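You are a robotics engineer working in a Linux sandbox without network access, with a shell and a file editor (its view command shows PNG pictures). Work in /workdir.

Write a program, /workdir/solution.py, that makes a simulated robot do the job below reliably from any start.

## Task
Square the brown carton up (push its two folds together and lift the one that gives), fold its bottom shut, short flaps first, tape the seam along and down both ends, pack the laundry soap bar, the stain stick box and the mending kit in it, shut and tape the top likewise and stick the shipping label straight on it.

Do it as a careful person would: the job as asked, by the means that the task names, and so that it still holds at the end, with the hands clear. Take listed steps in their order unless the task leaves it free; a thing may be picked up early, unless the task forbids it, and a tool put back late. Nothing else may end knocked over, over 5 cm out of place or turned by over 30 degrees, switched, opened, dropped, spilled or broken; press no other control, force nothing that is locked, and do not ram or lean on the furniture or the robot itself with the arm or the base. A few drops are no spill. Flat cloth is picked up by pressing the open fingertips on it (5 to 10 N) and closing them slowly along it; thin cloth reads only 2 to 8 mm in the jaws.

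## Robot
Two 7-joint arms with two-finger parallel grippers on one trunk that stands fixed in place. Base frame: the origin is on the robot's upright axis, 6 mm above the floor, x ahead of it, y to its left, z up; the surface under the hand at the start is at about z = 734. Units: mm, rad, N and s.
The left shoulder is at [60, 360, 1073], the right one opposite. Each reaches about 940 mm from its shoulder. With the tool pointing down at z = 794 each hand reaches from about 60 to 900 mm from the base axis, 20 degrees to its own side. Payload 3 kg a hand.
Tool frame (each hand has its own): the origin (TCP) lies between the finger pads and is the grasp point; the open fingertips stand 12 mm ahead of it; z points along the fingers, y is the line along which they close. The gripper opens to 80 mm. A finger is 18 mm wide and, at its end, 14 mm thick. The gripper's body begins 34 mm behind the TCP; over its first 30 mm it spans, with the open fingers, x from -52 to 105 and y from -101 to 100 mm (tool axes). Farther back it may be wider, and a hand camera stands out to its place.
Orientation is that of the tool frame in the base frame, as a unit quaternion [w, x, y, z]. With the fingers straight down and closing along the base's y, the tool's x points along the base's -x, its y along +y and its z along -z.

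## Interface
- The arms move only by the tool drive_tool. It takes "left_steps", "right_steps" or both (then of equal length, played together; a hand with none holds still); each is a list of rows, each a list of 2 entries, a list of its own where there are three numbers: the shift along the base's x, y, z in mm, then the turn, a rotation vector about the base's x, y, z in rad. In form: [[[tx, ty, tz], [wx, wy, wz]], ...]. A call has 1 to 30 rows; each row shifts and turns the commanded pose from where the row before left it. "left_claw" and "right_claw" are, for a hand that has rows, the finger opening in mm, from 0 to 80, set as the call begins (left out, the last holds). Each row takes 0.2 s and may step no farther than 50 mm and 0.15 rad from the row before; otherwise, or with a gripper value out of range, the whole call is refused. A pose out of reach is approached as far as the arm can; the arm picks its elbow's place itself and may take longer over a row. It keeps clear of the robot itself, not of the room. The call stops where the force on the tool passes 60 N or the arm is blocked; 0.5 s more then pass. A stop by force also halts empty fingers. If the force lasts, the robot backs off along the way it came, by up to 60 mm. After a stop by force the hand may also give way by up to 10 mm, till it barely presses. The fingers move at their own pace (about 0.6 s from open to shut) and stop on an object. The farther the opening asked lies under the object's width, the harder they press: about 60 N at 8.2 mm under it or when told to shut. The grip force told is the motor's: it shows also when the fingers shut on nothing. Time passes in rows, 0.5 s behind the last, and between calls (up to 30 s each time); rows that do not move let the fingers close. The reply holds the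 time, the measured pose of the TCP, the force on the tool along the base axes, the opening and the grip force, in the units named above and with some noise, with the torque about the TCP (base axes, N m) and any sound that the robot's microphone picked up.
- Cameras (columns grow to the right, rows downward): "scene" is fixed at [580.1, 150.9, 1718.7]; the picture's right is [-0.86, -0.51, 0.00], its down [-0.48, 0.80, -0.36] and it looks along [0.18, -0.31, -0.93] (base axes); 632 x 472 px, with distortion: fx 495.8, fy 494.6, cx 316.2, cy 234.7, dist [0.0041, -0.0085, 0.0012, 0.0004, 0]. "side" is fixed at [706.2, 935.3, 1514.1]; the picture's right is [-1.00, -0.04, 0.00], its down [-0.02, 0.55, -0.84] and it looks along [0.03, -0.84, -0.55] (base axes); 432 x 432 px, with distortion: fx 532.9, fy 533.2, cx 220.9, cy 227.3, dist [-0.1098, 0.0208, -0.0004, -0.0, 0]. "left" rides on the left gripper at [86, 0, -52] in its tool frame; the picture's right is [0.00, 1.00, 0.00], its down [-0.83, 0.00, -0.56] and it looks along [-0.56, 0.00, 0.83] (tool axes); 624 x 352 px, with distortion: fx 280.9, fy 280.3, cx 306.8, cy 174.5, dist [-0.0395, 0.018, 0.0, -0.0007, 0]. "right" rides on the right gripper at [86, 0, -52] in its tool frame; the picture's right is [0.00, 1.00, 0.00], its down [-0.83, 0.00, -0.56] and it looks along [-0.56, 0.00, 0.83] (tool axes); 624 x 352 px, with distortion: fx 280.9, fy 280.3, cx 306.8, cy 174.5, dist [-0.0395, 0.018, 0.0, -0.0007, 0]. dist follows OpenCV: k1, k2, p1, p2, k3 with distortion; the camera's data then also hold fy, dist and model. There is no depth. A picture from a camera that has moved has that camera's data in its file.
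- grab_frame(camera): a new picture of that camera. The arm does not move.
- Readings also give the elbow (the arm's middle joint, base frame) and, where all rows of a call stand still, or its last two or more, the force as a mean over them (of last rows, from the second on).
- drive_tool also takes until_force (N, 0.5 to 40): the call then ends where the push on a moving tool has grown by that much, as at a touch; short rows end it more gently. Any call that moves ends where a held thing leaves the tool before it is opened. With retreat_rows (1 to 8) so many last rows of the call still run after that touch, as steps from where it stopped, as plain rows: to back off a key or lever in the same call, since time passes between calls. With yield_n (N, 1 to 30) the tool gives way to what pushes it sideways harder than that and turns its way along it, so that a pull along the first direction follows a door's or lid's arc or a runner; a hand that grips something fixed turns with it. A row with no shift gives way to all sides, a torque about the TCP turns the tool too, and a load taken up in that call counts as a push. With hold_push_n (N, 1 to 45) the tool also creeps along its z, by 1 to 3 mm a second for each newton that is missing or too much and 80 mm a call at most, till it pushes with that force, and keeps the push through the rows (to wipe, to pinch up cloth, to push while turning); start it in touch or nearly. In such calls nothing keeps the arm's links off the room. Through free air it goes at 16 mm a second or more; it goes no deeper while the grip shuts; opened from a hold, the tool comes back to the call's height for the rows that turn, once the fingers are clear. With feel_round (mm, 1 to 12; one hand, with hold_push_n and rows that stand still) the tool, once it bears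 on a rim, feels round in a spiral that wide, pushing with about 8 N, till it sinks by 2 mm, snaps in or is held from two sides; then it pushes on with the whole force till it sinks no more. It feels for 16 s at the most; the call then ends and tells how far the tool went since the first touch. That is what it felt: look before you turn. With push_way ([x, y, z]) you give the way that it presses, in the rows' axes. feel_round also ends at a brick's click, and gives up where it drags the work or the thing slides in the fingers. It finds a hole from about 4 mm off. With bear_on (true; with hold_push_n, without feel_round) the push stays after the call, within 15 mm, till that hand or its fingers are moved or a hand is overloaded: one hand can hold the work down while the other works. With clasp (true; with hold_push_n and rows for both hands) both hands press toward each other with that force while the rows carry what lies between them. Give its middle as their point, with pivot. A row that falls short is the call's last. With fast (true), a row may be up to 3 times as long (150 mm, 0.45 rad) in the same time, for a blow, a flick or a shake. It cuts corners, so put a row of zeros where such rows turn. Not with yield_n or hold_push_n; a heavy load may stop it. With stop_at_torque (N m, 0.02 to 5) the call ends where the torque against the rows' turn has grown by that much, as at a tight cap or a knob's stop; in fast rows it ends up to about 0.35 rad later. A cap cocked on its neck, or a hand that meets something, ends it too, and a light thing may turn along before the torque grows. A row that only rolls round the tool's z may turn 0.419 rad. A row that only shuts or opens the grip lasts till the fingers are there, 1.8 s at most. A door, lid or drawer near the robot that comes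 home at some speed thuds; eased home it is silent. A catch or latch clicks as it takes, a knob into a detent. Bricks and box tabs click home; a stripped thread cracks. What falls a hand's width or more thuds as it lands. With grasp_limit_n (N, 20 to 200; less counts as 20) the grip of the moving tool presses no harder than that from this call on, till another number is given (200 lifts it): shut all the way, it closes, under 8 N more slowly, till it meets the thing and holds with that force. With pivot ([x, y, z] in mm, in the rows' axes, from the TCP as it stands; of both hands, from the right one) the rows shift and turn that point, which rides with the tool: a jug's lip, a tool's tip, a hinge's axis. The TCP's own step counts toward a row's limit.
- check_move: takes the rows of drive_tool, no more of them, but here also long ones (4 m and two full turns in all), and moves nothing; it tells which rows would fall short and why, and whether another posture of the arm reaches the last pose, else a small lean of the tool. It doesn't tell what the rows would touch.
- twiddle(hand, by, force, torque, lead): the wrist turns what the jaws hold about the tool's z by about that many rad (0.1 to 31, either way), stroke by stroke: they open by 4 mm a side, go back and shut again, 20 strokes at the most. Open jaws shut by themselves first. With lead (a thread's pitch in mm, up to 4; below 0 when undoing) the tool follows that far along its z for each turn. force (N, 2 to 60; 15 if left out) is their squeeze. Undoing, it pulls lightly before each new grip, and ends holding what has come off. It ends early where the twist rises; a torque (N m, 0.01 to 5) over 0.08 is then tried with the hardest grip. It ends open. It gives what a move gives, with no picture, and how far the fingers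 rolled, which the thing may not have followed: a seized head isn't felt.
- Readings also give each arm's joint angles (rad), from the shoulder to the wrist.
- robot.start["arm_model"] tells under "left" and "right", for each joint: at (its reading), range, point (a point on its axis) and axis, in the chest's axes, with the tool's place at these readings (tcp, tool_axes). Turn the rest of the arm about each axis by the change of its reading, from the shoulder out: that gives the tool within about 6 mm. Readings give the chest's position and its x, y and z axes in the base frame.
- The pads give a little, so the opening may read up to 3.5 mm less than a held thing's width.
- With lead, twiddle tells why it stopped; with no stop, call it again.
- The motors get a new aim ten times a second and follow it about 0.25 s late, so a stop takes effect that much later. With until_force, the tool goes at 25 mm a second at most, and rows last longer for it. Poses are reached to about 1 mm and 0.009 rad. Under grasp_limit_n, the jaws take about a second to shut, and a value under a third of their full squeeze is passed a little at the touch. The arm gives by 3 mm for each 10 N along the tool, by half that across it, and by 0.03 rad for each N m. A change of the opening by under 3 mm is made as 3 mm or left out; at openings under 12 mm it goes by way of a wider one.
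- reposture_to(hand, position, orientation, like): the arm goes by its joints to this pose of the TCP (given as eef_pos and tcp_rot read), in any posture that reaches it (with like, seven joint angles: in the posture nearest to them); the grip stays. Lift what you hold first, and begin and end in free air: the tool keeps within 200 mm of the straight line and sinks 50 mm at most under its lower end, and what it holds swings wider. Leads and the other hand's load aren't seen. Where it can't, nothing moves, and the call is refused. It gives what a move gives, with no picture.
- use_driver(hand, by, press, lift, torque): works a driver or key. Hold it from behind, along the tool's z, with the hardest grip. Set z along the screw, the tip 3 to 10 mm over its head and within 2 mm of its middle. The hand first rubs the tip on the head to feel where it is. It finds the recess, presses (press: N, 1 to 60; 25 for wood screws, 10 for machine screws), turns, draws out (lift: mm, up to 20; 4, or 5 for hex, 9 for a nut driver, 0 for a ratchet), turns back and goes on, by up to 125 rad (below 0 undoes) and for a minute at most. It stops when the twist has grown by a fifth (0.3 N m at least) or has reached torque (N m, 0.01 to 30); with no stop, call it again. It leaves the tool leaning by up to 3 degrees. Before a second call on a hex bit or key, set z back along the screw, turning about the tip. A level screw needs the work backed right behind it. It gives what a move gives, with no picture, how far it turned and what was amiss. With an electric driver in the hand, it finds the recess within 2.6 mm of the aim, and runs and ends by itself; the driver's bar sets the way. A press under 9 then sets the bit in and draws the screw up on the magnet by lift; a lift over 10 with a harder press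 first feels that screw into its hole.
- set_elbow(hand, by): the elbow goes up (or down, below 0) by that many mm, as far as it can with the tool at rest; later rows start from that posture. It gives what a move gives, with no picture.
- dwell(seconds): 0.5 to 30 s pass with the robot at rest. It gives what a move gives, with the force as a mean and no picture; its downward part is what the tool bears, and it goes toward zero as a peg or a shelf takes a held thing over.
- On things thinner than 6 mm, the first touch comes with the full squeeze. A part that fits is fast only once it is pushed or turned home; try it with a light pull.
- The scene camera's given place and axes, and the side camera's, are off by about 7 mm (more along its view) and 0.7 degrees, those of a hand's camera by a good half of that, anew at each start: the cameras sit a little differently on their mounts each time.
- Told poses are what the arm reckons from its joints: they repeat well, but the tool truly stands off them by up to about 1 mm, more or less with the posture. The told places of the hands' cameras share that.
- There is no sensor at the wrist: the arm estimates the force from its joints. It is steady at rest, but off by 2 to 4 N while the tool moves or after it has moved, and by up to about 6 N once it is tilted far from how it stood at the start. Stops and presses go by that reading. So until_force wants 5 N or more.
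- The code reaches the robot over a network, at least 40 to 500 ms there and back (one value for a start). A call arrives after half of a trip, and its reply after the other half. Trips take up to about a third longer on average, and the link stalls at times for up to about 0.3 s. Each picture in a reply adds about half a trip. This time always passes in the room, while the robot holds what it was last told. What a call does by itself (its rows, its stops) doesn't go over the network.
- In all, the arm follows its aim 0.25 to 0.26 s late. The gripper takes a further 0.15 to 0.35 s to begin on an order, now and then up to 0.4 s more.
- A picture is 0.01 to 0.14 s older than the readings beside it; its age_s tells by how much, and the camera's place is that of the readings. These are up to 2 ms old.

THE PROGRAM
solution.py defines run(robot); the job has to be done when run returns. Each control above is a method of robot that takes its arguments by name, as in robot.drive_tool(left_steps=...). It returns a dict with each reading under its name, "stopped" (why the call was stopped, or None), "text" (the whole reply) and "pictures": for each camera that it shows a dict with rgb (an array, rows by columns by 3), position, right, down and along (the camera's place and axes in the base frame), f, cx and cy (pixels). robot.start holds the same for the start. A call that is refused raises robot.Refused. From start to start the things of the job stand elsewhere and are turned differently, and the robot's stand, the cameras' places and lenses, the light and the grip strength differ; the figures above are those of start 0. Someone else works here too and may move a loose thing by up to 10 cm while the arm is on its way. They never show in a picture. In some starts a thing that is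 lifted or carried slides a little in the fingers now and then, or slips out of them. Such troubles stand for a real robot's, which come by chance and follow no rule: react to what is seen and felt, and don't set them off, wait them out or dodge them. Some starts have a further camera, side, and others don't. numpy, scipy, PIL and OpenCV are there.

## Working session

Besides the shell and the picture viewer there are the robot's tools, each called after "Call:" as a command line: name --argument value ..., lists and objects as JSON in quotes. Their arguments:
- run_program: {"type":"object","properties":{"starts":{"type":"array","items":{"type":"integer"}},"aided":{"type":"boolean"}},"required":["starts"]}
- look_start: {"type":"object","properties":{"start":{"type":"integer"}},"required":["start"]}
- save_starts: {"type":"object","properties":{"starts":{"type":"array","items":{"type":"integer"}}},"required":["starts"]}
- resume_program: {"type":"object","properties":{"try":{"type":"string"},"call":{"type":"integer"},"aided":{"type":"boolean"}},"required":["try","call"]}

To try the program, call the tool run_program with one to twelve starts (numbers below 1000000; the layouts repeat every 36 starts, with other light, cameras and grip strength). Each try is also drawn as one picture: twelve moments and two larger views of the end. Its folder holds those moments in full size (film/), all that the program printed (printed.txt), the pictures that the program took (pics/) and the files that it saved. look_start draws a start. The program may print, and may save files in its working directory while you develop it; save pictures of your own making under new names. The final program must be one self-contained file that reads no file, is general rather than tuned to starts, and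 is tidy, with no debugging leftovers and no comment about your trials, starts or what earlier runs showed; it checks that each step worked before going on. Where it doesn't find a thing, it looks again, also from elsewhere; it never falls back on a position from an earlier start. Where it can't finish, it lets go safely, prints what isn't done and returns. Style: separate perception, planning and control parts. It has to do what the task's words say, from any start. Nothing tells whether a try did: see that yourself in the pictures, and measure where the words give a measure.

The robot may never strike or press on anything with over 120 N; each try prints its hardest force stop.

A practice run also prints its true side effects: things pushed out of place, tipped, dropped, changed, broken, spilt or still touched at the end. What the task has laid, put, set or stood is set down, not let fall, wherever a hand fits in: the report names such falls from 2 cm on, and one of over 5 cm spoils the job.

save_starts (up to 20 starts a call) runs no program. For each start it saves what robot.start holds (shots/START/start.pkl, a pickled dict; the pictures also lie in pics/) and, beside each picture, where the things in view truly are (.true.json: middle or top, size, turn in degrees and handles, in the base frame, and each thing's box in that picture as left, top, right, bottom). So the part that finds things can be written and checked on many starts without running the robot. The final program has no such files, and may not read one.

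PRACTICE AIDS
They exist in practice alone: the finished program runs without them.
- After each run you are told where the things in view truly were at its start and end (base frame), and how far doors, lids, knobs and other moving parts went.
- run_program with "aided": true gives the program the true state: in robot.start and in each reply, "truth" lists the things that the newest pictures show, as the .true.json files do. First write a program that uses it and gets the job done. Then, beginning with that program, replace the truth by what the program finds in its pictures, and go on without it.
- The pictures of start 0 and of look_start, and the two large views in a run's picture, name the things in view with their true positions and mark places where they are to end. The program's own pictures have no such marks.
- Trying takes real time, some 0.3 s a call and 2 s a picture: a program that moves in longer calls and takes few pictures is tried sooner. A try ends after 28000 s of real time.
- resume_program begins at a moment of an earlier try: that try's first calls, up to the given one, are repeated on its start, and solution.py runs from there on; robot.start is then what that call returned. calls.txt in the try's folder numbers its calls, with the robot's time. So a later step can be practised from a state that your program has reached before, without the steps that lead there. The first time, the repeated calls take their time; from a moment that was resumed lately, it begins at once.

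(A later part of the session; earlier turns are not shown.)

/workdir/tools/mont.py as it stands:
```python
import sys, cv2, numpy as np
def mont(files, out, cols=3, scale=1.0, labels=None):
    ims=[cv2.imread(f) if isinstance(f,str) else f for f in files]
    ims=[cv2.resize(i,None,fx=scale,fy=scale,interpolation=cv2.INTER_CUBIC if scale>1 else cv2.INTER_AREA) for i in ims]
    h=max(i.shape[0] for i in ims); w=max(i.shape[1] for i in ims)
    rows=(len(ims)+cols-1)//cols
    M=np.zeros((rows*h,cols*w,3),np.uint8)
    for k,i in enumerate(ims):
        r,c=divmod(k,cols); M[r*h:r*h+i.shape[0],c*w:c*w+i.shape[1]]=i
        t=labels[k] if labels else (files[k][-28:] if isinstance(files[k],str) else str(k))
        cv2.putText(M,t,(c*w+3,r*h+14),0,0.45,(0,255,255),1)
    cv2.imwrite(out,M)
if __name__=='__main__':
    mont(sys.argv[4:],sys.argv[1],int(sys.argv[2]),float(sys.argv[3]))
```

Call:
run_program --starts '[2039,2040,2041,2042,2043,2044,2045,2046,2047,2048,2049,2050]'

```text
start 2039: the program ran to its end; ended at 1240 s after 507 calls; force stops 0; side effects: none; picture: runs/110_start2039/film.png
truly, at the start (base frame, mm): brown carton middle [722.0, -29.0, 749.0], turned -89.0 degrees; laundry soap bar middle [685.0, 180.0, 764.0], turned 99.0 degrees; brown carton inside top [677.0, -30.0, 836.0], turned -89.0 degrees; stain stick box middle [727.0, 282.0, 765.0], turned 25.0 degrees; mending kit middle [770.0, 171.0, 761.0], turned -107.0 degrees; shipping label middle [902.0, 271.0, 822.0], turned -90.0 degrees; brown carton back bottom flap middle [631.0, -201.0, 759.0], turned to 0.0 degrees (shut 90.0, open 0.0); brown carton front bottom flap middle [628.0, -31.0, 749.0], turned to 0.0 degrees (shut 90.0, open 0.0); brown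 carton left bottom flap middle [631.0, 4.0, 756.0], turned to 0.0 degrees (shut 90.0, open 0.0); brown carton back wall middle [725.0, -199.0, 759.0], turned to 178.0 degrees (shut 90.0, open 0.0); brown carton left wall middle [721.0, 6.0, 756.0], turned to 2.0 degrees (shut 90.0, open 0.0); brown carton back top flap middle [819.0, -198.0, 759.0], turned to 0.0 degrees (shut 90.0, open 0.0); brown carton left top flap middle [811.0, 7.0, 756.0], turned to 0.0 degrees (shut 90.0, open 0.0); brown carton front top flap middle [816.0, -28.0, 749.0], turned to 0.0 degrees (shut 90.0, open 0.0)
truly, at the end (base frame, mm): brown carton middle [699.0, -173.0, 800.0], turned 165.0 degrees; laundry soap bar middle [737.0, -113.0, 770.0], turned -104.0 degrees; brown carton inside top [722.0, -90.0, 755.0], turned 165.0 degrees; stain stick box middle [685.0, -109.0, 771.0], turned -105.0 degrees; mending kit middle [715.0, -125.0, 802.0], turned -104.0 degrees; shipping label middle [902.0, 271.0, 822.0], turned -90.0 degrees
truly, parts that move: brown carton back bottom flap turns from 90 (shut) to 0 (open) degrees: 0 at the start, 0 to 90.3 on the way, 90 at the end; brown carton front bottom flap turns from 90 (shut) to 0 (open) degrees: 0 at the start, 0 to 90.4 on the way, 90 at the end; brown carton left bottom flap turns from 90 (shut) to 0 (open) degrees: 0 at the start, 0 to 152.3 on the way, 89.7 at the end; brown carton back wall turns from 90 (shut) to 0 (open) degrees: 178 at the start, 45 to 178 on the way, 91.4 at the end; brown carton left wall turns from 90 (shut) to 0 (open) degrees: 2 at the start, 2 to 135 on the way, 88.6 at the end; brown carton back top flap turns from 90 (shut) to 0 (open) degrees: 0 at the start, -0.3 to 90.3 on the way, 90.3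 at the end; brown carton left top flap turns from 90 (shut) to 0 (open) degrees: 0 at the start, 0 to 151.7 on the way, 91.1 at the end; brown carton front top flap turns from 90 (shut) to 0 (open) degrees: 0 at the start, 0 to 90.3 on the way, 90.3 at the end
Stopped: stopped in row 1 (right hand): the held thing left the tool; the commanded pose is now the measured one. Not done: tape the top; stick the label on; put the tape gun back.

start 2040: the program ran to its end; ended at 1414 s after 594 calls; force stops 0; side effects: none; picture: runs/110_start2040/film.png
truly, at the start (base frame, mm): brown carton middle [571.0, -205.0, 744.0], turned -93.0 degrees; laundry soap bar middle [557.0, -5.0, 759.0], turned -17.0 degrees; brown carton inside top [527.0, -202.0, 831.0], turned -93.0 degrees; stain stick box middle [544.0, 100.0, 760.0], turned 17.0 degrees; mending kit middle [665.0, 39.0, 756.0], turned -92.0 degrees; shipping label middle [750.0, 14.0, 817.0], turned -87.0 degrees; brown carton front bottom flap middle [477.0, -199.0, 744.0], turned to 0.0 degrees (shut 90.0, open 0.0); brown carton left bottom flap middle [483.0, -164.0, 751.0], turned to 0.0 degrees (shut 90.0, open 0.0); brown carton back bottom flap middle [468.0, -369.0, 754.0], turned to 0.0 degrees (shut 90.0, open 0.0); brown carton left wall middle [573.0, -170.0, 751.0], turned to 2.0 degrees (shut 90.0, open 0.0); brown carton back wall middle [561.0, -374.0, 754.0], turned to 178.0 degrees (shut 90.0, open 0.0); brown carton right bottom flap middle [469.0, -404.0, 747.0], turned to -0.0 degrees (shut 90.0, open 0.0); brown carton front top flap middle [665.0, -210.0, 744.0], turned to 0.0 degrees (shut 90.0, open 0.0); brown carton left top flap middle [663.0, -175.0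, 751.0], turned to 0.0 degrees (shut 90.0, open 0.0); brown carton back top flap middle [655.0, -380.0, 754.0], turned to 0.0 degrees (shut 90.0, open 0.0); label feeder middle [776.0, 15.0, 780.0], turned -87.0 degrees
truly, at the end (base frame, mm): brown carton middle [724.0, -63.0, 795.0], turned -9.0 degrees; laundry soap bar middle [688.0, -154.0, 765.0], turned -98.0 degrees; brown carton inside top [710.0, -149.0, 750.0], turned -9.0 degrees; stain stick box middle [734.0, -179.0, 766.0], turned 82.0 degrees; mending kit middle [701.0, -179.0, 797.0], turned 82.0 degrees; shipping label middle [717.0, -104.0, 847.0], turned -99.0 degrees
truly, parts that move: brown carton front bottom flap turns from 90 (shut) to 0 (open) degrees: 0 at the start, -0.6 to 90.3 on the way, 90 at the end; brown carton left bottom flap turns from 90 (shut) to 0 (open) degrees: 0 at the start, 0 to 151.1 on the way, 89.7 at the end; brown carton back bottom flap turns from 90 (shut) to 0 (open) degrees: 0 at the start, -0.4 to 90.3 on the way, 90 at the end; brown carton left wall turns from 90 (shut) to 0 (open) degrees: 2 at the start, 2 to 135 on the way, 88.4 at the end; brown carton back wall turns from 90 (shut) to 0 (open) degrees: 178 at the start, 45 to 178 on the way, 91.6 at the end; brown carton right bottom flap turns from 90 (shut) to 0 (open) degrees: -0 at the start, -0 to 151.2 on the way, 89.7 at the end; brown carton front top flap turns from 90 (shut) to 0 (open) degrees: 0 at the start, -0.6 to 90.3 on the way, 90.2 at the end; brown carton left top flap turns from 90 (shut) to 0 (open) degrees: 0 at the start, -0.1 to 152.8 on the way, 91.6 at the end

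start 2041: the program ran to its end; ended at 1818 s after 815 calls; force stops 0; side effects: none; picture: runs/110_start2041/film.png
truly, at the start (base frame, mm): brown carton middle [630.0, 7.0, 740.0], turned -85.0 degrees; laundry soap bar middle [494.0, 198.0, 756.0], turned 176.0 degrees; brown carton inside top [586.0, 3.0, 827.0], turned -85.0 degrees; stain stick box middle [582.0, 287.0, 757.0], turned 175.0 degrees; mending kit middle [612.0, 192.0, 753.0], turned -120.0 degrees; shipping label middle [766.0, 282.0, 814.0], turned -67.0 degrees; brown carton back bottom flap middle [553.0, -171.0, 750.0], turned to 0.0 degrees (shut 90.0, open 0.0); label feeder middle [790.0, 292.0, 776.0], turned -67.0 degrees; brown carton back wall middle [646.0, -162.0, 750.0], turned to 178.0 degrees (shut 90.0, open 0.0); brown carton front bottom flap middle [537.0, -1.0, 740.0], turned to 0.0 degrees (shut 90.0, open 0.0); brown carton left bottom flap middle [537.0, 34.0, 747.0], turned to 0.0 degrees (shut 90.0, open 0.0); brown carton back top flap middle [740.0, -153.0, 750.0], turned to 0.0 degrees (shut 90.0, open 0.0); brown carton left wall middle [627.0, 42.0, 747.0], turned to 2.0 degrees (shut 90.0, open 0.0); brown carton front top flap middle [724.0, 16.0, 740.0], turned to 0.0 degrees (shut 90.0, open 0.0); brown carton left top flap middle [717.0, 51.0, 747.0], turned to 0.0 degrees (shut 90.0, open 0.0); blue tape gun middle [675.0, -357.0, 768.0], turned 30.0 degrees
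truly, at the end (base frame, mm): brown carton middle [643.0, -53.0, 791.0], turned -180.0 degrees; laundry soap bar middle [663.0, 21.0, 761.0], turned 91.0 degrees; brown carton inside top [643.0, 34.0, 746.0], turned -180.0 degrees; stain stick box middle [617.0, 4.0, 762.0], turned 90.0 degrees; mending kit middle [648.0, -2.0, 794.0], turned 92.0 degrees; shipping label middle [638.0, 82.0, 843.0], turned -88.0 degrees
truly, parts that move: brown carton back bottom flap turns from 90 (shut) to 0 (open) degrees: 0 at the start, 0 to 90.3 on the way, 90 at the end; brown carton back wall turns from 90 (shut) to 0 (open) degrees: 178 at the start, 45 to 178 on the way, 91.9 at the end; brown carton front bottom flap turns from 90 (shut) to 0 (open) degrees: 0 at the start, 0 to 90.4 on the way, 90 at the end; brown carton left bottom flap turns from 90 (shut) to 0 (open) degrees: 0 at the start, 0 to 152 on the way, 89.7 at the end; brown carton back top flap turns from 90 (shut) to 0 (open) degrees: 0 at the start, -1.3 to 90.3 on the way, 90.2 at the end; brown carton left wall turns from 90 (shut) to 0 (open) degrees: 2 at the start, 2 to 135 on the way, 88.1 at the end; brown carton front top flap turns from 90 (shut) to 0 (open) degrees: 0 at the start, -0.4 to 90.4 on the way, 90.2 at the end; brown carton left top flap turns from 90 (shut) to 0 (open) degrees: 0 at the start, 0 to 154.1 on the way, 92.5 at the end

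start 2042: the program ran to its end; ended at 1435 s after 574 calls; force stops 0; side effects: none; picture: runs/110_start2042/film.png
truly, at the start (base frame, mm): brown carton middle [672.0, -69.0, 745.0], turned -99.0 degrees; laundry soap bar middle [589.0, 138.0, 760.0], turned -122.0 degrees; brown carton inside top [628.0, -62.0, 832.0], turned -99.0 degrees; stain stick box middle [619.0, 234.0, 761.0], turned -3.0 degrees; mending kit middle [777.0, 165.0, 757.0], turned -111.0 degrees; shipping label middle [870.0, 146.0, 818.0], turned -96.0 degrees; brown carton back wall middle [646.0, -237.0, 755.0], turned to 178.0 degrees (shut 90.0, open 0.0); brown carton back bottom flap middle [553.0, -223.0, 755.0], turned to 0.0 degrees (shut 90.0, open 0.0); brown carton back top flap middle [738.0, -251.0, 755.0], turned to 0.0 degrees (shut 90.0, open 0.0); brown carton front bottom flap middle [579.0, -55.0, 745.0], turned to 0.0 degrees (shut 90.0, open 0.0); blue tape gun middle [727.0, -460.0, 772.0], turned 2.0 degrees; brown carton left wall middle [677.0, -34.0, 752.0], turned to 2.0 degrees (shut 90.0, open 0.0); brown carton left bottom flap middle [588.0, -21.0, 752.0], turned to 0.0 degrees (shut 90.0, open 0.0); brown carton front top flap middle [764.0, -84.0, 745.0], turned to 0.0 degrees (shut 90.0, open 0.0); brown carton left top flap middle [766.0, -48.0, 752.0], turned to 0.0 degrees (shut 90.0, open 0.0)
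truly, at the end (base frame, mm): brown carton middle [702.0, 27.0, 796.0], turned -10.0 degrees; laundry soap bar middle [711.0, -71.0, 766.0], turned -102.0 degrees; brown carton inside top [687.0, -58.0, 751.0], turned -10.0 degrees; stain stick box middle [661.0, -81.0, 767.0], turned -101.0 degrees; mending kit middle [688.0, -95.0, 798.0], turned -98.0 degrees; shipping label middle [695.0, -14.0, 848.0], turned -100.0 degrees
truly, parts that move: brown carton back wall turns from 90 (shut) to 0 (open) degrees: 178 at the start, 45 to 178 on the way, 92.2 at the end; brown carton back bottom flap turns from 90 (shut) to 0 (open) degrees: 0 at the start, -0.1 to 90.3 on the way, 90 at the end; brown carton back top flap turns from 90 (shut) to 0 (open) degrees: 0 at the start, -0.1 to 90.3 on the way, 90.2 at the end; brown carton front bottom flap turns from 90 (shut) to 0 (open) degrees: 0 at the start, 0 to 90.3 on the way, 90 at the end; brown carton left wall turns from 90 (shut) to 0 (open) degrees: 2 at the start, 2 to 135 on the way, 87.8 at the end; brown carton left bottom flap turns from 90 (shut) to 0 (open) degrees: 0 at the start, 0 to 148.9 on the way, 89.7 at the end; brown carton front top flap turns from 90 (shut) to 0 (open) degrees: 0 at the start, 0 to 90.3 on the way, 90.2 at the end; brown carton left top flap turns from 90 (shut) to 0 (open) degrees: 0 at the start, 0 to 149.1 on the way, 89.9 at the end

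start 2043: the program ran to its end; ended at 1455 s after 640 calls; force stops 0; side effects: none; picture: runs/110_start2043/film.png
truly, at the start (base frame, mm): brown carton middle [697.0, -184.0, 743.0], turned -103.0 degrees; laundry soap bar middle [598.0, 45.0, 758.0], turned -77.0 degrees; brown carton inside top [654.0, -174.0, 830.0], turned -103.0 degrees; stain stick box middle [773.0, -9.0, 759.0], turned 173.0 degrees; mending kit middle [715.0, 87.0, 755.0], turned -87.0 degrees; shipping label middle [846.0, 103.0, 817.0], turned -77.0 degrees; brown carton back bottom flap middle [569.0, -330.0, 753.0], turned to 0.0 degrees (shut 90.0, open 0.0); brown carton back wall middle [660.0, -350.0, 753.0], turned to 178.0 degrees (shut 90.0, open 0.0); brown carton front bottom flap middle [606.0, -164.0, 743.0], turned to 0.0 degrees (shut 90.0, open 0.0); brown carton left bottom flap middle [617.0, -130.0, 750.0], turned to 0.0 degrees (shut 90.0, open 0.0); brown carton left wall middle [705.0, -150.0, 750.0], turned to 2.0 degrees (shut 90.0, open 0.0); brown carton back top flap middle [752.0, -370.0, 753.0], turned to 0.0 degrees (shut 90.0, open 0.0); label feeder middle [871.0, 109.0, 779.0], turned -77.0 degrees; brown carton front top flap middle [789.0, -204.0, 743.0], turned to 0.0 degrees (shut 90.0, open 0.0); brown carton left top flap middle [793.0, -169.0, 750.0], turned to 0.0 degrees (shut 90.0, open 0.0)
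truly, at the end (base frame, mm): brown carton middle [721.0, -28.0, 794.0], turned -15.0 degrees; laundry soap bar middle [720.0, -130.0, 764.0], turned 76.0 degrees; brown carton inside top [699.0, -112.0, 749.0], turned -15.0 degrees; stain stick box middle [671.0, -134.0, 765.0], turned 76.0 degrees; mending kit middle [687.0, -146.0, 797.0], turned 77.0 degrees; shipping label middle [711.0, -67.0, 846.0], turned -105.0 degrees
truly, parts that move: brown carton back bottom flap turns from 90 (shut) to 0 (open) degrees: 0 at the start, 0 to 90.3 on the way, 90 at the end; brown carton back wall turns from 90 (shut) to 0 (open) degrees: 178 at the start, 45 to 178 on the way, 91.9 at the end; brown carton front bottom flap turns from 90 (shut) to 0 (open) degrees: 0 at the start, -0.2 to 90.3 on the way, 90 at the end; brown carton left bottom flap turns from 90 (shut) to 0 (open) degrees: 0 at the start, 0 to 150.7 on the way, 89.7 at the end; brown carton left wall turns from 90 (shut) to 0 (open) degrees: 2 at the start, 2 to 135 on the way, 88.1 at the end; brown carton back top flap turns from 90 (shut) to 0 (open) degrees: 0 at the start, -0.6 to 90.3 on the way, 90.2 at the end; brown carton front top flap turns from 90 (shut) to 0 (open) degrees: 0 at the start, 0 to 90.3 on the way, 90.2 at the end; brown carton left top flap turns from 90 (shut) to 0 (open) degrees: 0 at the start, 0 to 152.5 on the way, 91.2 at the end

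start 2044: the program ran to its end; ended at 1306 s after 594 calls; force stops 0; side effects: none; picture: runs/110_start2044/film.png
truly, at the start (base frame, mm): brown carton middle [724.0, -103.0, 747.0], turned -95.0 degrees; laundry soap bar middle [517.0, 73.0, 762.0], turned 4.0 degrees; brown carton inside top [679.0, -99.0, 834.0], turned -95.0 degrees; stain stick box middle [634.0, 93.0, 763.0], turned -5.0 degrees; mending kit middle [662.0, 188.0, 759.0], turned 94.0 degrees; shipping label middle [800.0, 126.0, 821.0], turned -101.0 degrees; brown carton back bottom flap middle [615.0, -263.0, 757.0], turned to 0.0 degrees (shut 90.0, open 0.0); brown carton back wall middle [708.0, -272.0, 757.0], turned to 178.0 degrees (shut 90.0, open 0.0); brown carton front bottom flap middle [630.0, -94.0, 747.0], turned to 0.0 degrees (shut 90.0, open 0.0); brown carton left bottom flap middle [637.0, -60.0, 754.0], turned to 0.0 degrees (shut 90.0, open 0.0); brown carton left wall middle [727.0, -68.0, 754.0], turned to 2.0 degrees (shut 90.0, open 0.0); brown carton back top flap middle [802.0, -281.0, 757.0], turned to 0.0 degrees (shut 90.0, open 0.0); brown carton front top flap middle [817.0, -111.0, 747.0], turned to 0.0 degrees (shut 90.0, open 0.0); brown carton left top flap middle [817.0, -76.0, 754.0], turned to 0.0 degrees (shut 90.0, open 0.0); label feeder middle [826.0, 121.0, 783.0], turned -101.0 degrees; blue tape gun middle [691.0, -555.0, 774.0], turned -8.0 degrees
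truly, at the end (base frame, mm): brown carton middle [704.0, 31.0, 798.0], turned -10.0 degrees; laundry soap bar middle [713.0, -68.0, 768.0], turned -100.0 degrees; brown carton inside top [689.0, -54.0, 753.0], turned -10.0 degrees; stain stick box middle [664.0, -74.0, 769.0], turned -98.0 degrees; mending kit middle [694.0, -89.0, 800.0], turned 82.0 degrees; shipping label middle [700.0, -11.0, 850.0], turned -99.0 degrees
truly, parts that move: brown carton back bottom flap turns from 90 (shut) to 0 (open) degrees: 0 at the start, -0.6 to 90.3 on the way, 90 at the end; brown carton back wall turns from 90 (shut) to 0 (open) degrees: 178 at the start, 45 to 178 on the way, 92.1 at the end; brown carton front bottom flap turns from 90 (shut) to 0 (open) degrees: 0 at the start, -0.4 to 90.3 on the way, 90 at the end; brown carton left bottom flap turns from 90 (shut) to 0 (open) degrees: 0 at the start, 0 to 153.4 on the way, 89.7 at the end; brown carton left wall turns from 90 (shut) to 0 (open) degrees: 2 at the start, 2 to 135 on the way, 87.9 at the end; brown carton back top flap turns from 90 (shut) to 0 (open) degrees: 0 at the start, -1.7 to 90.4 on the way, 90.2 at the end; brown carton front top flap turns from 90 (shut) to 0 (open) degrees: 0 at the start, -1.5 to 90.3 on the way, 90.2 at the end; brown carton left top flap turns from 90 (shut) to 0 (open) degrees: 0 at the start, 0 to 147.9 on the way, 89.9 at the end

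start 2045: the program ran to its end; ended at 1579 s after 578 calls; force stops 0; side effects: none; picture: runs/110_start2045/film.png
truly, at the start (base frame, mm): brown carton middle [700.0, -164.0, 735.0], turned -97.0 degrees; laundry soap bar middle [525.0, 24.0, 750.0], turned 167.0 degrees; brown carton inside top [655.0, -158.0, 822.0], turned -97.0 degrees; stain stick box middle [600.0, 136.0, 751.0], turned 51.0 degrees; mending kit middle [702.0, 60.0, 747.0], turned -116.0 degrees; shipping label middle [837.0, 80.0, 808.0], turned -71.0 degrees; brown carton back bottom flap middle [585.0, -320.0, 745.0], turned to 0.0 degrees (shut 90.0, open 0.0); brown carton front bottom flap middle [607.0, -152.0, 735.0], turned to 0.0 degrees (shut 90.0, open 0.0); brown carton back wall middle [678.0, -332.0, 745.0], turned to 178.0 degrees (shut 90.0, open 0.0); brown carton left bottom flap middle [615.0, -117.0, 742.0], turned to 0.0 degrees (shut 90.0, open 0.0); brown carton left wall middle [704.0, -129.0, 742.0], turned to 2.0 degrees (shut 90.0, open 0.0); brown carton back top flap middle [772.0, -344.0, 745.0], turned to 0.0 degrees (shut 90.0, open 0.0); brown carton front top flap middle [793.0, -175.0, 735.0], turned to 0.0 degrees (shut 90.0, open 0.0); brown carton left top flap middle [793.0, -140.0, 742.0], turned to 0.0 degrees (shut 90.0, open 0.0)
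truly, at the end (base frame, mm): brown carton middle [722.0, -60.0, 786.0], turned -10.0 degrees; laundry soap bar middle [684.0, -151.0, 756.0], turned 82.0 degrees; brown carton inside top [706.0, -146.0, 741.0], turned -10.0 degrees; stain stick box middle [730.0, -175.0, 757.0], turned 83.0 degrees; mending kit middle [697.0, -178.0, 788.0], turned 80.0 degrees; shipping label middle [715.0, -102.0, 838.0], turned -99.0 degrees
truly, parts that move: brown carton back bottom flap turns from 90 (shut) to 0 (open) degrees: 0 at the start, -0.2 to 90.3 on the way, 90 at the end; brown carton front bottom flap turns from 90 (shut) to 0 (open) degrees: 0 at the start, 0 to 90.3 on the way, 90 at the end; brown carton back wall turns from 90 (shut) to 0 (open) degrees: 178 at the start, 45 to 178 on the way, 92.1 at the end; brown carton left bottom flap turns from 90 (shut) to 0 (open) degrees: 0 at the start, 0 to 150.7 on the way, 89.7 at the end; brown carton left wall turns from 90 (shut) to 0 (open) degrees: 2 at the start, 2 to 135 on the way, 87.9 at the end; brown carton back top flap turns from 90 (shut) to 0 (open) degrees: 0 at the start, -0.2 to 90.3 on the way, 90.2 at the end; brown carton front top flap turns from 90 (shut) to 0 (open) degrees: 0 at the start, 0 to 90.3 on the way, 90.2 at the end; brown carton left top flap turns from 90 (shut) to 0 (open) degrees: 0 at the start, -1.1 to 152.7 on the way, 91.6 at the end

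start 2046: the program ran to its end; ended at 1565 s after 613 calls; force stops 0; side effects: none; picture: runs/110_start2046/film.png
truly, at the start (base frame, mm): brown carton middle [711.0, -152.0, 733.0], turned -92.0 degrees; laundry soap bar middle [844.0, 24.0, 748.0], turned -6.0 degrees; brown carton inside top [667.0, -150.0, 820.0], turned -92.0 degrees; stain stick box middle [646.0, 148.0, 749.0], turned -60.0 degrees; mending kit middle [747.0, 41.0, 745.0], turned -99.0 degrees; shipping label middle [923.0, 127.0, 806.0], turned -78.0 degrees; brown carton back bottom flap middle [613.0, -319.0, 743.0], turned to 0.0 degrees (shut 90.0, open 0.0); brown carton right bottom flap middle [616.0, -354.0, 736.0], turned to -0.0 degrees (shut 90.0, open 0.0); brown carton front bottom flap middle [618.0, -149.0, 733.0], turned to 0.0 degrees (shut 90.0, open 0.0); brown carton left bottom flap middle [622.0, -114.0, 740.0], turned to 0.0 degrees (shut 90.0, open 0.0); brown carton back wall middle [707.0, -321.0, 743.0], turned to 178.0 degrees (shut 90.0, open 0.0); brown carton right wall middle [706.0, -357.0, 736.0], turned to 2.0 degrees (shut 90.0, open 0.0); brown carton left wall middle [712.0, -117.0, 740.0], turned to 2.0 degrees (shut 90.0, open 0.0); brown carton back top flap middle [801.0, -324.0, 743.0], turned to 0.0 degrees (shut 90.0, open 0.0); brown carton right top flap middle [796.0, -359.0, 736.0], turned to -0.0 degrees (shut 90.0, open 0.0)
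truly, at the end (base frame, mm): brown carton middle [684.0, -140.0, 783.0], turned 170.0 degrees; laundry soap bar middle [671.0, -65.0, 754.0], turned 80.0 degrees; brown carton inside top [699.0, -54.0, 739.0], turned 170.0 degrees; stain stick box middle [716.0, -88.0, 755.0], turned -101.0 degrees; mending kit middle [685.0, -89.0, 786.0], turned 82.0 degrees; shipping label middle [702.0, -9.0, 836.0], turned -99.0 degrees
truly, parts that move: brown carton back bottom flap turns from 90 (shut) to 0 (open) degrees: 0 at the start, 0 to 90.4 on the way, 90 at the end; brown carton right bottom flap turns from 90 (shut) to 0 (open) degrees: -0 at the start, -0 to 153.3 on the way, 89.7 at the end; brown carton front bottom flap turns from 90 (shut) to 0 (open) degrees: 0 at the start, 0 to 90.3 on the way, 90 at the end; brown carton left bottom flap turns from 90 (shut) to 0 (open) degrees: 0 at the start, 0 to 151.2 on the way, 89.7 at the end; brown carton back wall turns from 90 (shut) to 0 (open) degrees: 178 at the start, 45 to 178 on the way, 92.1 at the end; brown carton right wall turns from 90 (shut) to 0 (open) degrees: 2 at the start, 2 to 135 on the way, 87.9 at the end; brown carton left wall turns from 90 (shut) to 0 (open) degrees: 2 at the start, 2 to 135 on the way, 87.9 at the end; brown carton back top flap turns from 90 (shut) to 0 (open) degrees: 0 at the start, -0.2 to 90.3 on the way, 90.2 at the end

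start 2047: the program ran to its end; ended at 1492 s after 615 calls; force stops 0; side effects: none; picture: runs/110_start2047/film.png
truly, at the start (base frame, mm): brown carton middle [528.0, -252.0, 745.0], turned -76.0 degrees; laundry soap bar middle [588.0, -69.0, 761.0], turned -5.0 degrees; brown carton inside top [485.0, -263.0, 832.0], turned -76.0 degrees; stain stick box middle [530.0, 29.0, 762.0], turned -50.0 degrees; mending kit middle [633.0, 20.0, 758.0], turned -83.0 degrees; shipping label middle [723.0, -15.0, 819.0], turned -98.0 degrees; brown carton left bottom flap middle [433.0, -240.0, 752.0], turned to 0.0 degrees (shut 90.0, open 0.0); brown carton front bottom flap middle [438.0, -275.0, 745.0], turned to 0.0 degrees (shut 90.0, open 0.0); brown carton left wall middle [520.0, -218.0, 752.0], turned to 2.0 degrees (shut 90.0, open 0.0); brown carton back bottom flap middle [480.0, -440.0, 755.0], turned to 0.0 degrees (shut 90.0, open 0.0); brown carton back wall middle [571.0, -416.0, 755.0], turned to 178.0 degrees (shut 90.0, open 0.0); brown carton left top flap middle [607.0, -195.0, 752.0], turned to 0.0 degrees (shut 90.0, open 0.0); brown carton front top flap middle [619.0, -229.0, 745.0], turned to 0.0 degrees (shut 90.0, open 0.0); brown carton back top flap middle [662.0, -393.0, 755.0], turned to 0.0 degrees (shut 90.0, open 0.0)
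truly, at the end (base frame, mm): brown carton middle [674.0, -75.0, 796.0], turned -15.0 degrees; laundry soap bar middle [627.0, -173.0, 767.0], turned 75.0 degrees; brown carton inside top [652.0, -159.0, 752.0], turned -15.0 degrees; stain stick box middle [672.0, -192.0, 767.0], turned 77.0 degrees; mending kit middle [639.0, -193.0, 799.0], turned 77.0 degrees; shipping label middle [663.0, -116.0, 849.0], turned -104.0 degrees; blue tape gun middle [563.0, -685.0, 773.0], turned -7.0 degrees
truly, parts that move: brown carton left bottom flap turns from 90 (shut) to 0 (open) degrees: 0 at the start, 0 to 154.4 on the way, 89.7 at the end; brown carton front bottom flap turns from 90 (shut) to 0 (open) degrees: 0 at the start, 0 to 90.4 on the way, 90 at the end; brown carton left wall turns from 90 (shut) to 0 (open) degrees: 2 at the start, 2 to 135 on the way, 88 at the end; brown carton back bottom flap turns from 90 (shut) to 0 (open) degrees: 0 at the start, -0.3 to 90.4 on the way, 90 at the end; brown carton back wall turns from 90 (shut) to 0 (open) degrees: 178 at the start, 45 to 178 on the way, 92 at the end; brown carton left top flap turns from 90 (shut) to 0 (open) degrees: 0 at the start, -0.1 to 155.8 on the way, 93.6 at the end; brown carton front top flap turns from 90 (shut) to 0 (open) degrees: 0 at the start, -0.6 to 90.4 on the way, 90.2 at the end; brown carton back top flap turns from 90 (shut) to 0 (open) degrees: 0 at the start, -1.5 to 90.3 on the way, 90.2 at the end

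start 2048: the program ran to its end; ended at 514 s after 197 calls; force stops 0; side effects: none; picture: runs/110_start2048/film.png
truly, at the start (base frame, mm): brown carton middle [676.0, -125.0, 743.0], turned -88.0 degrees; laundry soap bar middle [586.0, 95.0, 758.0], turned 59.0 degrees; brown carton inside top [632.0, -127.0, 830.0], turned -88.0 degrees; stain stick box middle [613.0, 233.0, 759.0], turned 38.0 degrees; mending kit middle [719.0, 127.0, 755.0], turned -109.0 degrees; shipping label middle [872.0, 177.0, 816.0], turned -120.0 degrees; brown carton back wall middle [683.0, -295.0, 753.0], turned to 178.0 degrees (shut 90.0, open 0.0); brown carton back bottom flap middle [589.0, -298.0, 753.0], turned to 0.0 degrees (shut 90.0, open 0.0); brown carton front bottom flap middle [582.0, -128.0, 743.0], turned to 0.0 degrees (shut 90.0, open 0.0); brown carton left wall middle [675.0, -90.0, 750.0], turned to 2.0 degrees (shut 90.0, open 0.0); brown carton back top flap middle [776.0, -291.0, 753.0], turned to 0.0 degrees (shut 90.0, open 0.0); brown carton left bottom flap middle [585.0, -93.0, 750.0], turned to 0.0 degrees (shut 90.0, open 0.0); brown carton front top flap middle [770.0, -121.0, 743.0], turned to 0.0 degrees (shut 90.0, open 0.0); brown carton left top flap middle [765.0, -86.0, 750.0], turned to 0.0 degrees (shut 90.0, open 0.0); label feeder middle [895.0, 163.0, 779.0], turned -120.0 degrees; blue tape gun middle [728.0, -505.0, 770.0], turned 8.0 degrees
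truly, at the end (base frame, mm): brown carton middle [676.0, -190.0, 878.0], turned -14.0 degrees; laundry soap bar middle [586.0, 95.0, 758.0], turned 59.0 degrees; brown carton inside top [698.0, -106.0, 922.0], turned -14.0 degrees; stain stick box middle [613.0, 233.0, 759.0], turned 38.0 degrees; mending kit middle [719.0, 127.0, 755.0], turned -109.0 degrees; shipping label middle [872.0, 177.0, 816.0], turned -120.0 degrees
truly, parts that move: brown carton back wall turns from 90 (shut) to 0 (open) degrees: 178 at the start, 45 to 178 on the way, 92.3 at the end; brown carton back bottom flap turns from 90 (shut) to 0 (open) degrees: 0 at the start, 0 to 90.3 on the way, 53.4 at the end; brown carton front bottom flap turns from 90 (shut) to 0 (open) degrees: 0 at the start, 0 to 90.3 on the way, 53.4 at the end; brown carton left wall turns from 90 (shut) to 0 (open) degrees: 2 at the start, 2 to 135 on the way, 87.7 at the end; brown carton back top flap turns from 90 (shut) to 0 (open) degrees: 0 at the start, 0 to 1.2 on the way, 0.4 at the end; brown carton left bottom flap turns from 90 (shut) to 0 (open) degrees: 0 at the start, 0 to 151.9 on the way, 91 at the end; brown carton front top flap turns from 90 (shut) to 0 (open) degrees: 0 at the start, 0 to 2.1 on the way, 1.3 at the end; brown carton left top flap turns from 90 (shut) to 0 (open) degrees: 0 at the start, 0 to 0 on the way, -0 at the end
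Stopped: no way was found to shift the tape gun. Not done: tape the bottom; turn the carton over; pack the goods; fold the top's short flaps; fold the top's long flaps; tape the top; stick the label on; put the tape gun back.

start 2049: the program ran to its end; ended at 1243 s after 566 calls; force stops 0; side effects: none; picture: runs/110_start2049/film.png
truly, at the start (base frame, mm): brown carton middle [562.0, -158.0, 740.0], turned -85.0 degrees; laundry soap bar middle [545.0, 27.0, 756.0], turned 19.0 degrees; brown carton inside top [518.0, -162.0, 827.0], turned -85.0 degrees; stain stick box middle [531.0, 114.0, 757.0], turned 163.0 degrees; mending kit middle [725.0, 34.0, 753.0], turned -87.0 degrees; shipping label middle [842.0, 82.0, 814.0], turned -95.0 degrees; brown carton back wall middle [578.0, -327.0, 750.0], turned to 178.0 degrees (shut 90.0, open 0.0); brown carton right wall middle [582.0, -362.0, 743.0], turned to 2.0 degrees (shut 90.0, open 0.0); brown carton back top flap middle [672.0, -318.0, 750.0], turned to 0.0 degrees (shut 90.0, open 0.0); brown carton back bottom flap middle [485.0, -336.0, 750.0], turned to 0.0 degrees (shut 90.0, open 0.0); brown carton right bottom flap middle [492.0, -370.0, 743.0], turned to -0.0 degrees (shut 90.0, open 0.0); brown carton front top flap middle [655.0, -149.0, 740.0], turned to 0.0 degrees (shut 90.0, open 0.0); brown carton left wall middle [559.0, -123.0, 747.0], turned to 2.0 degrees (shut 90.0, open 0.0); brown carton front bottom flap middle [469.0, -167.0, 740.0], turned to 0.0 degrees (shut 90.0, open 0.0); brown carton left top flap middle [648.0, -114.0, 747.0], turned to 0.0 degrees (shut 90.0, open 0.0); brown carton left bottom flap middle [469.0, -131.0, 747.0],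 turned to 0.0 degrees (shut 90.0, open 0.0)
truly, at the end (base frame, mm): brown carton middle [730.0, -31.0, 791.0], turned -15.0 degrees; laundry soap bar middle [684.0, -121.0, 761.0], turned 75.0 degrees; brown carton inside top [707.0, -115.0, 746.0], turned -15.0 degrees; stain stick box middle [725.0, -149.0, 762.0], turned 75.0 degrees; mending kit middle [695.0, -150.0, 794.0], turned 77.0 degrees; shipping label middle [717.0, -72.0, 844.0], turned -105.0 degrees; blue tape gun middle [651.0, -606.0, 768.0], turned 6.0 degrees
truly, parts that move: brown carton back wall turns from 90 (shut) to 0 (open) degrees: 178 at the start, 45 to 178 on the way, 92.1 at the end; brown carton right wall turns from 90 (shut) to 0 (open) degrees: 2 at the start, 2 to 135 on the way, 87.9 at the end; brown carton back top flap turns from 90 (shut) to 0 (open) degrees: 0 at the start, -0.3 to 90.3 on the way, 90.2 at the end; brown carton back bottom flap turns from 90 (shut) to 0 (open) degrees: 0 at the start, -0.4 to 90.3 on the way, 90 at the end; brown carton right bottom flap turns from 90 (shut) to 0 (open) degrees: -0 at the start, -0 to 150.3 on the way, 89.7 at the end; brown carton front top flap turns from 90 (shut) to 0 (open) degrees: 0 at the start, 0 to 90.3 on the way, 90.2 at the end; brown carton left wall turns from 90 (shut) to 0 (open) degrees: 2 at the start, 2 to 135 on the way, 87.9 at the end; brown carton front bottom flap turns from 90 (shut) to 0 (open) degrees: 0 at the start, -0.4 to 90.3 on the way, 90 at the end

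start 2050: the program ran to its end; ended at 1317 s after 610 calls; force stops 0; side effects: none; picture: runs/110_start2050/film.png
truly, at the start (base frame, mm): brown carton middle [663.0, -71.0, 735.0], turned -74.0 degrees; laundry soap bar middle [528.0, 94.0, 751.0], turned 172.0 degrees; brown carton inside top [620.0, -83.0, 822.0], turned -74.0 degrees; stain stick box middle [508.0, 173.0, 752.0], turned 2.0 degrees; mending kit middle [644.0, 178.0, 748.0], turned -53.0 degrees; shipping label middle [748.0, 177.0, 809.0], turned -82.0 degrees; brown carton back wall middle [709.0, -234.0, 745.0], turned to 178.0 degrees (shut 90.0, open 0.0); brown carton back bottom flap middle [619.0, -260.0, 745.0], turned to 0.0 degrees (shut 90.0, open 0.0); brown carton right wall middle [719.0, -268.0, 738.0], turned to 2.0 degrees (shut 90.0, open 0.0); brown carton right bottom flap middle [632.0, -292.0, 738.0], turned to -0.0 degrees (shut 90.0, open 0.0); brown carton back top flap middle [800.0, -209.0, 745.0], turned to 0.0 degrees (shut 90.0, open 0.0); brown carton front bottom flap middle [573.0, -96.0, 735.0], turned to 0.0 degrees (shut 90.0, open 0.0); brown carton left wall middle [654.0, -37.0, 742.0], turned to 2.0 degrees (shut 90.0, open 0.0); brown carton left bottom flap middle [567.0, -61.0, 742.0], turned to 0.0 degrees (shut 90.0, open 0.0); brown carton front top flap middle [754.0, -45.0, 735.0], turned to 0.0 degrees (shut 90.0, open 0.0); brown carton left top flap middle [740.0, -12.0, 742.0], turned to 0.0 degrees (shut 90.0, open 0.0)
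truly, at the end (base frame, mm): brown carton middle [703.0, 24.0, 786.0], turned -10.0 degrees; laundry soap bar middle [666.0, -69.0, 757.0], turned 81.0 degrees; brown carton inside top [688.0, -61.0, 742.0], turned -10.0 degrees; stain stick box middle [709.0, -94.0, 757.0], turned -99.0 degrees; mending kit middle [679.0, -97.0, 789.0], turned 81.0 degrees; shipping label middle [696.0, -20.0, 839.0], turned -99.0 degrees
truly, parts that move: brown carton back wall turns from 90 (shut) to 0 (open) degrees: 178 at the start, 45 to 178 on the way, 92.2 at the end; brown carton back bottom flap turns from 90 (shut) to 0 (open) degrees: 0 at the start, 0 to 90.3 on the way, 90 at the end; brown carton right wall turns from 90 (shut) to 0 (open) degrees: 2 at the start, 2 to 135 on the way, 87.8 at the end; brown carton right bottom flap turns from 90 (shut) to 0 (open) degrees: -0 at the start, -0 to 152.8 on the way, 89.7 at the end; brown carton back top flap turns from 90 (shut) to 0 (open) degrees: 0 at the start, -0.5 to 90.4 on the way, 90.2 at the end; brown carton front bottom flap turns from 90 (shut) to 0 (open) degrees: 0 at the start, -0.1 to 90.3 on the way, 90 at the end; brown carton left wall turns from 90 (shut) to 0 (open) degrees: 2 at the start, 2 to 135 on the way, 87.8 at the end; brown carton left bottom flap turns from 90 (shut) to 0 (open) degrees: 0 at the start, 0 to 150.8 on the way, 89.7 at the end
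```

```bash
cd /workdir; ls runs/110_start2039 runs/110_start2039/pics | head -20; tail -42 runs/110_start2039/calls.txt | cut -c1-230
```

```text
runs/110_start2039:
calls.txt
film
film.png
pics
printed.txt
solution.py

runs/110_start2039/pics:
000_left.json
000_left.png
000_right.json
000_right.png
000_scene.json
000_scene.png
000_side.json
000_side.png
003_left.json
003_left.png
004_right.json
466 1115.1 s reposture_to
467 1116.5 s reposture_to
468 1119.1 s drive_tool
469 1121.5 s drive_tool
470 1126.5 s drive_tool
471 1128.6 s drive_tool
472 1129.8 s drive_tool
473 1130.1 s grab_frame
474 1132.7 s drive_tool
475 1134.5 s drive_tool
476 1136.3 s drive_tool
477 1137.5 s reposture_to
478 1143.5 s drive_tool
479 1145.0 s drive_tool
480 1146.5 s reposture_to
481 1150.6 s drive_tool
482 1152.5 s drive_tool
483 1154.0 s drive_tool
484 1155.4 s drive_tool
485 1158.6 s drive_tool
486 1164.0 s drive_tool
487 1166.4 s drive_tool
488 1169.2 s drive_tool
489 1173.8 s drive_tool
490 1176.4 s drive_tool
491 1177.6 s reposture_to
492 1184.4 s drive_tool
493 1185.8 s drive_tool
494 1190.2 s drive_tool
495 1196.4 s drive_tool
496 1198.0 s drive_tool
497 1201.4 s drive_tool
498 1207.0 s drive_tool
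499 1209.6 s drive_tool
500 1214.6 s drive_tool
501 1220.7 s drive_tool
502 1221.8 s drive_tool
503 1223.5 s drive_tool
504 1225.5 s drive_tool
505 1232.1 s drive_tool
506 1238.8 s reposture_to
507 1240.2 s drive_tool
```

```bash
cd /workdir && tail -62 runs/110_start2048/calls.txt | cut -c1-200; ls runs/110_start2048/pics | tail -8
```

```text
136 377.7 s drive_tool
137 378.9 s drive_tool
138 379.0 s grab_frame
139 379.2 s grab_frame
140 383.6 s drive_tool
141 385.5 s drive_tool
142 385.6 s grab_frame
143 391.8 s drive_tool
144 393.0 s drive_tool
145 393.1 s grab_frame
146 399.0 s drive_tool
147 400.2 s drive_tool
148 401.6 s reposture_to
149 403.0 s reposture_to
150 405.4 s drive_tool
151 407.6 s drive_tool
152 410.8 s drive_tool
153 412.0 s drive_tool
154 412.1 s grab_frame
155 415.2 s drive_tool
156 417.0 s drive_tool
157 419.4 s drive_tool
158 420.6 s reposture_to
159 427.3 s drive_tool
160 428.5 s drive_tool
161 431.4 s drive_tool
162 433.2 s drive_tool
163 435.7 s drive_tool
164 441.5 s drive_tool
165 446.7 s reposture_to
166 447.9 s drive_tool
167 448.1 s grab_frame
168 451.1 s drive_tool
169 452.3 s drive_tool
170 452.4 s grab_frame
171 455.7 s drive_tool
172 456.9 s drive_tool
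173 457.0 s grab_frame
174 463.8 s drive_tool
175 465.6 s drive_tool
176 470.0 s drive_tool
177 474.7 s drive_tool
178 476.6 s drive_tool
179 476.7 s grab_frame
180 479.5 s drive_tool
181 480.7 s drive_tool
182 480.8 s grab_frame
183 484.5 s drive_tool
184 485.7 s drive_tool
185 485.8 s grab_frame
186 488.8 s drive_tool
187 490.0 s drive_tool
188 491.1 s drive_tool
189 491.1 s grab_frame
190 495.2 s drive_tool
191 497.2 s drive_tool
192 497.3 s grab_frame
193 500.6 s drive_tool
194 501.9 s drive_tool
195 501.9 s grab_frame
196 512.0 s drive_tool
197 513.9 s drive_tool
218_right.json
218_right.png
223_right.json
223_right.png
226_right.json
226_right.png
229_right.json
229_right.png
```

```bash
cd /workdir && ls runs/110_start2048/pics/*.png | tail -11; ./py tools/mont.py v/a.png 3 0.8 $(ls runs/110_start2048/pics/*.png | tail -10); ls runs/110_start2048/film
```

```text
runs/110_start2048/pics/175_right.png
runs/110_start2048/pics/184_right.png
runs/110_start2048/pics/199_right.png
runs/110_start2048/pics/202_right.png
runs/110_start2048/pics/205_right.png
runs/110_start2048/pics/212_right.png
runs/110_start2048/pics/215_right.png
runs/110_start2048/pics/218_right.png
runs/110_start2048/pics/223_right.png
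runs/110_start2048/pics/226_right.png
runs/110_start2048/pics/229_right.png
00_0s.png
01_21s.png
02_44s.png
03_68s.png
04_90s.png
05_165s.png
06_196s.png
07_236s.png
08_293s.png
09_370s.png
10_442s.png
11_514s.png
```

View /workdir/v/a.png

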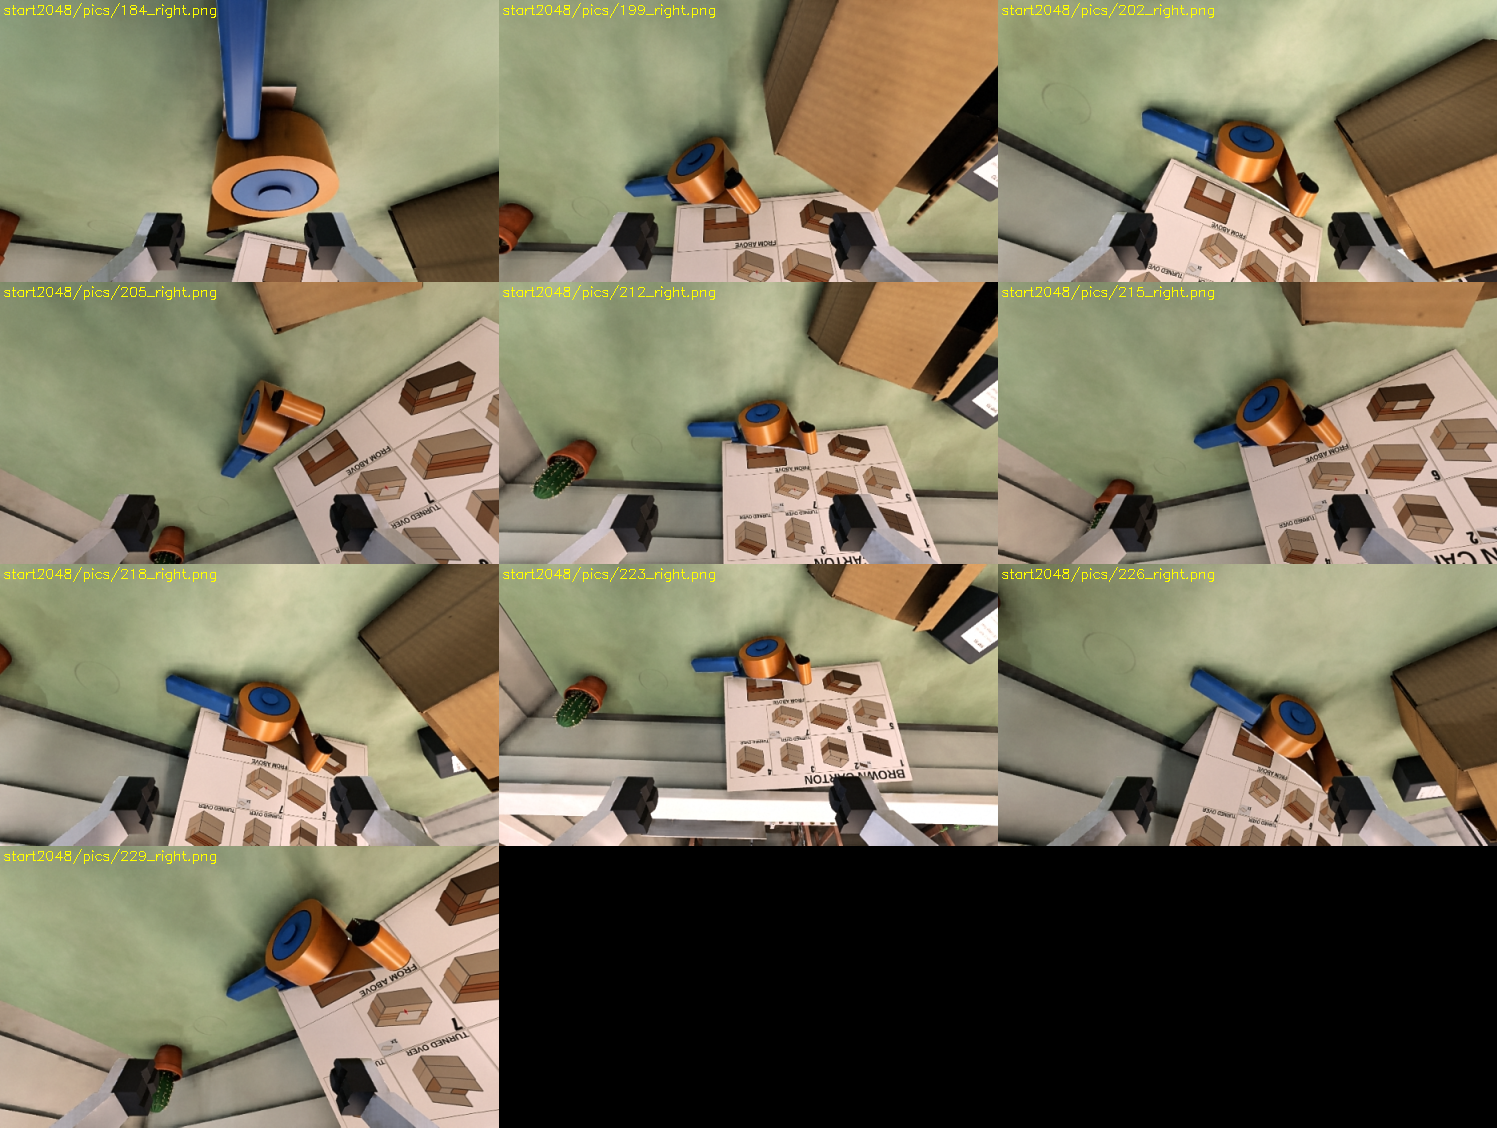

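View /workdir/runs/110_start2048/film.png

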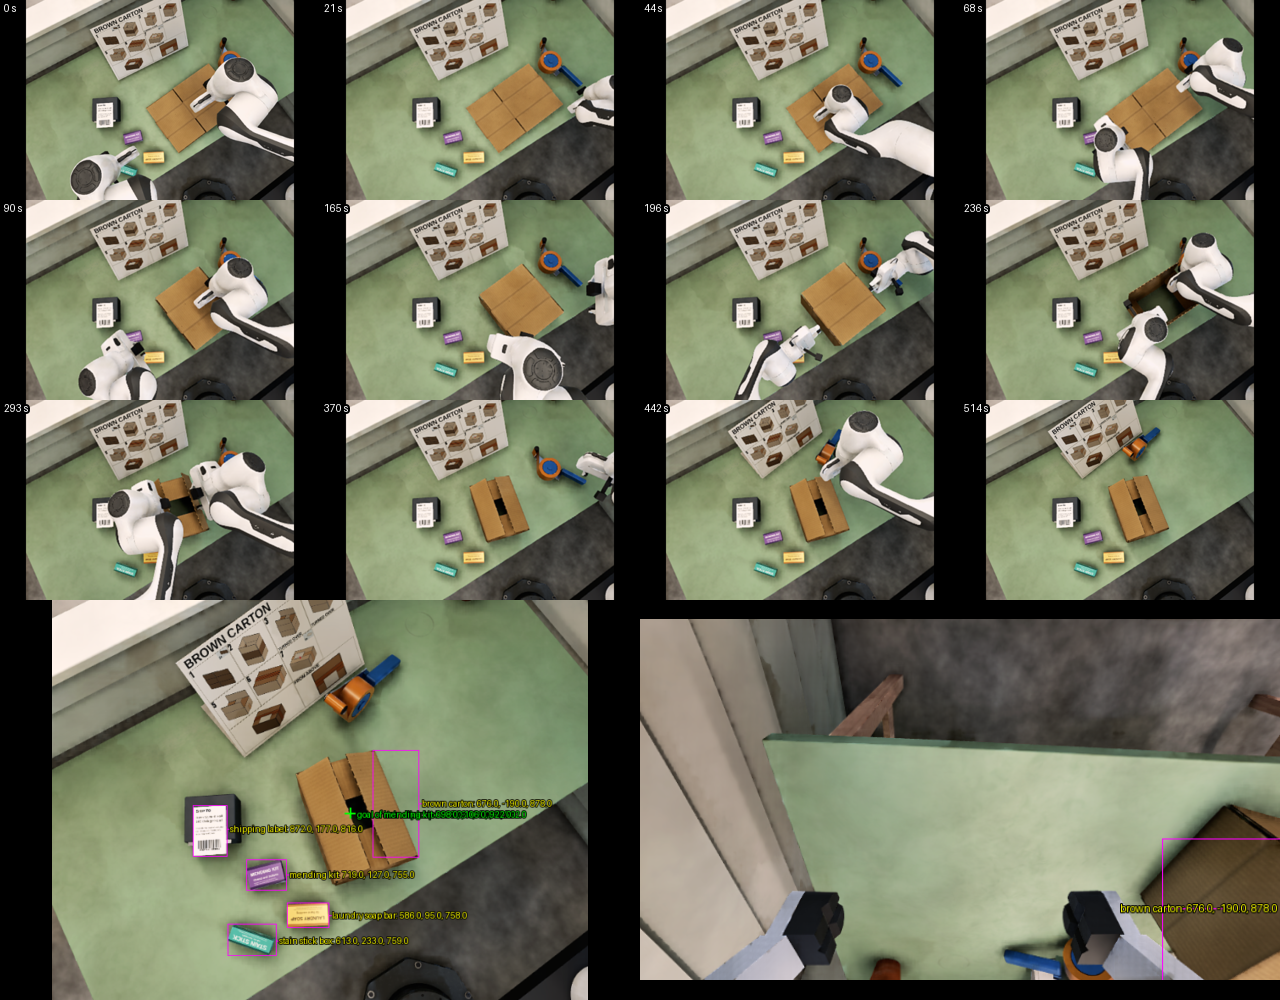

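```bash
cd /workdir && ./build && echo built
```

```text
built
```

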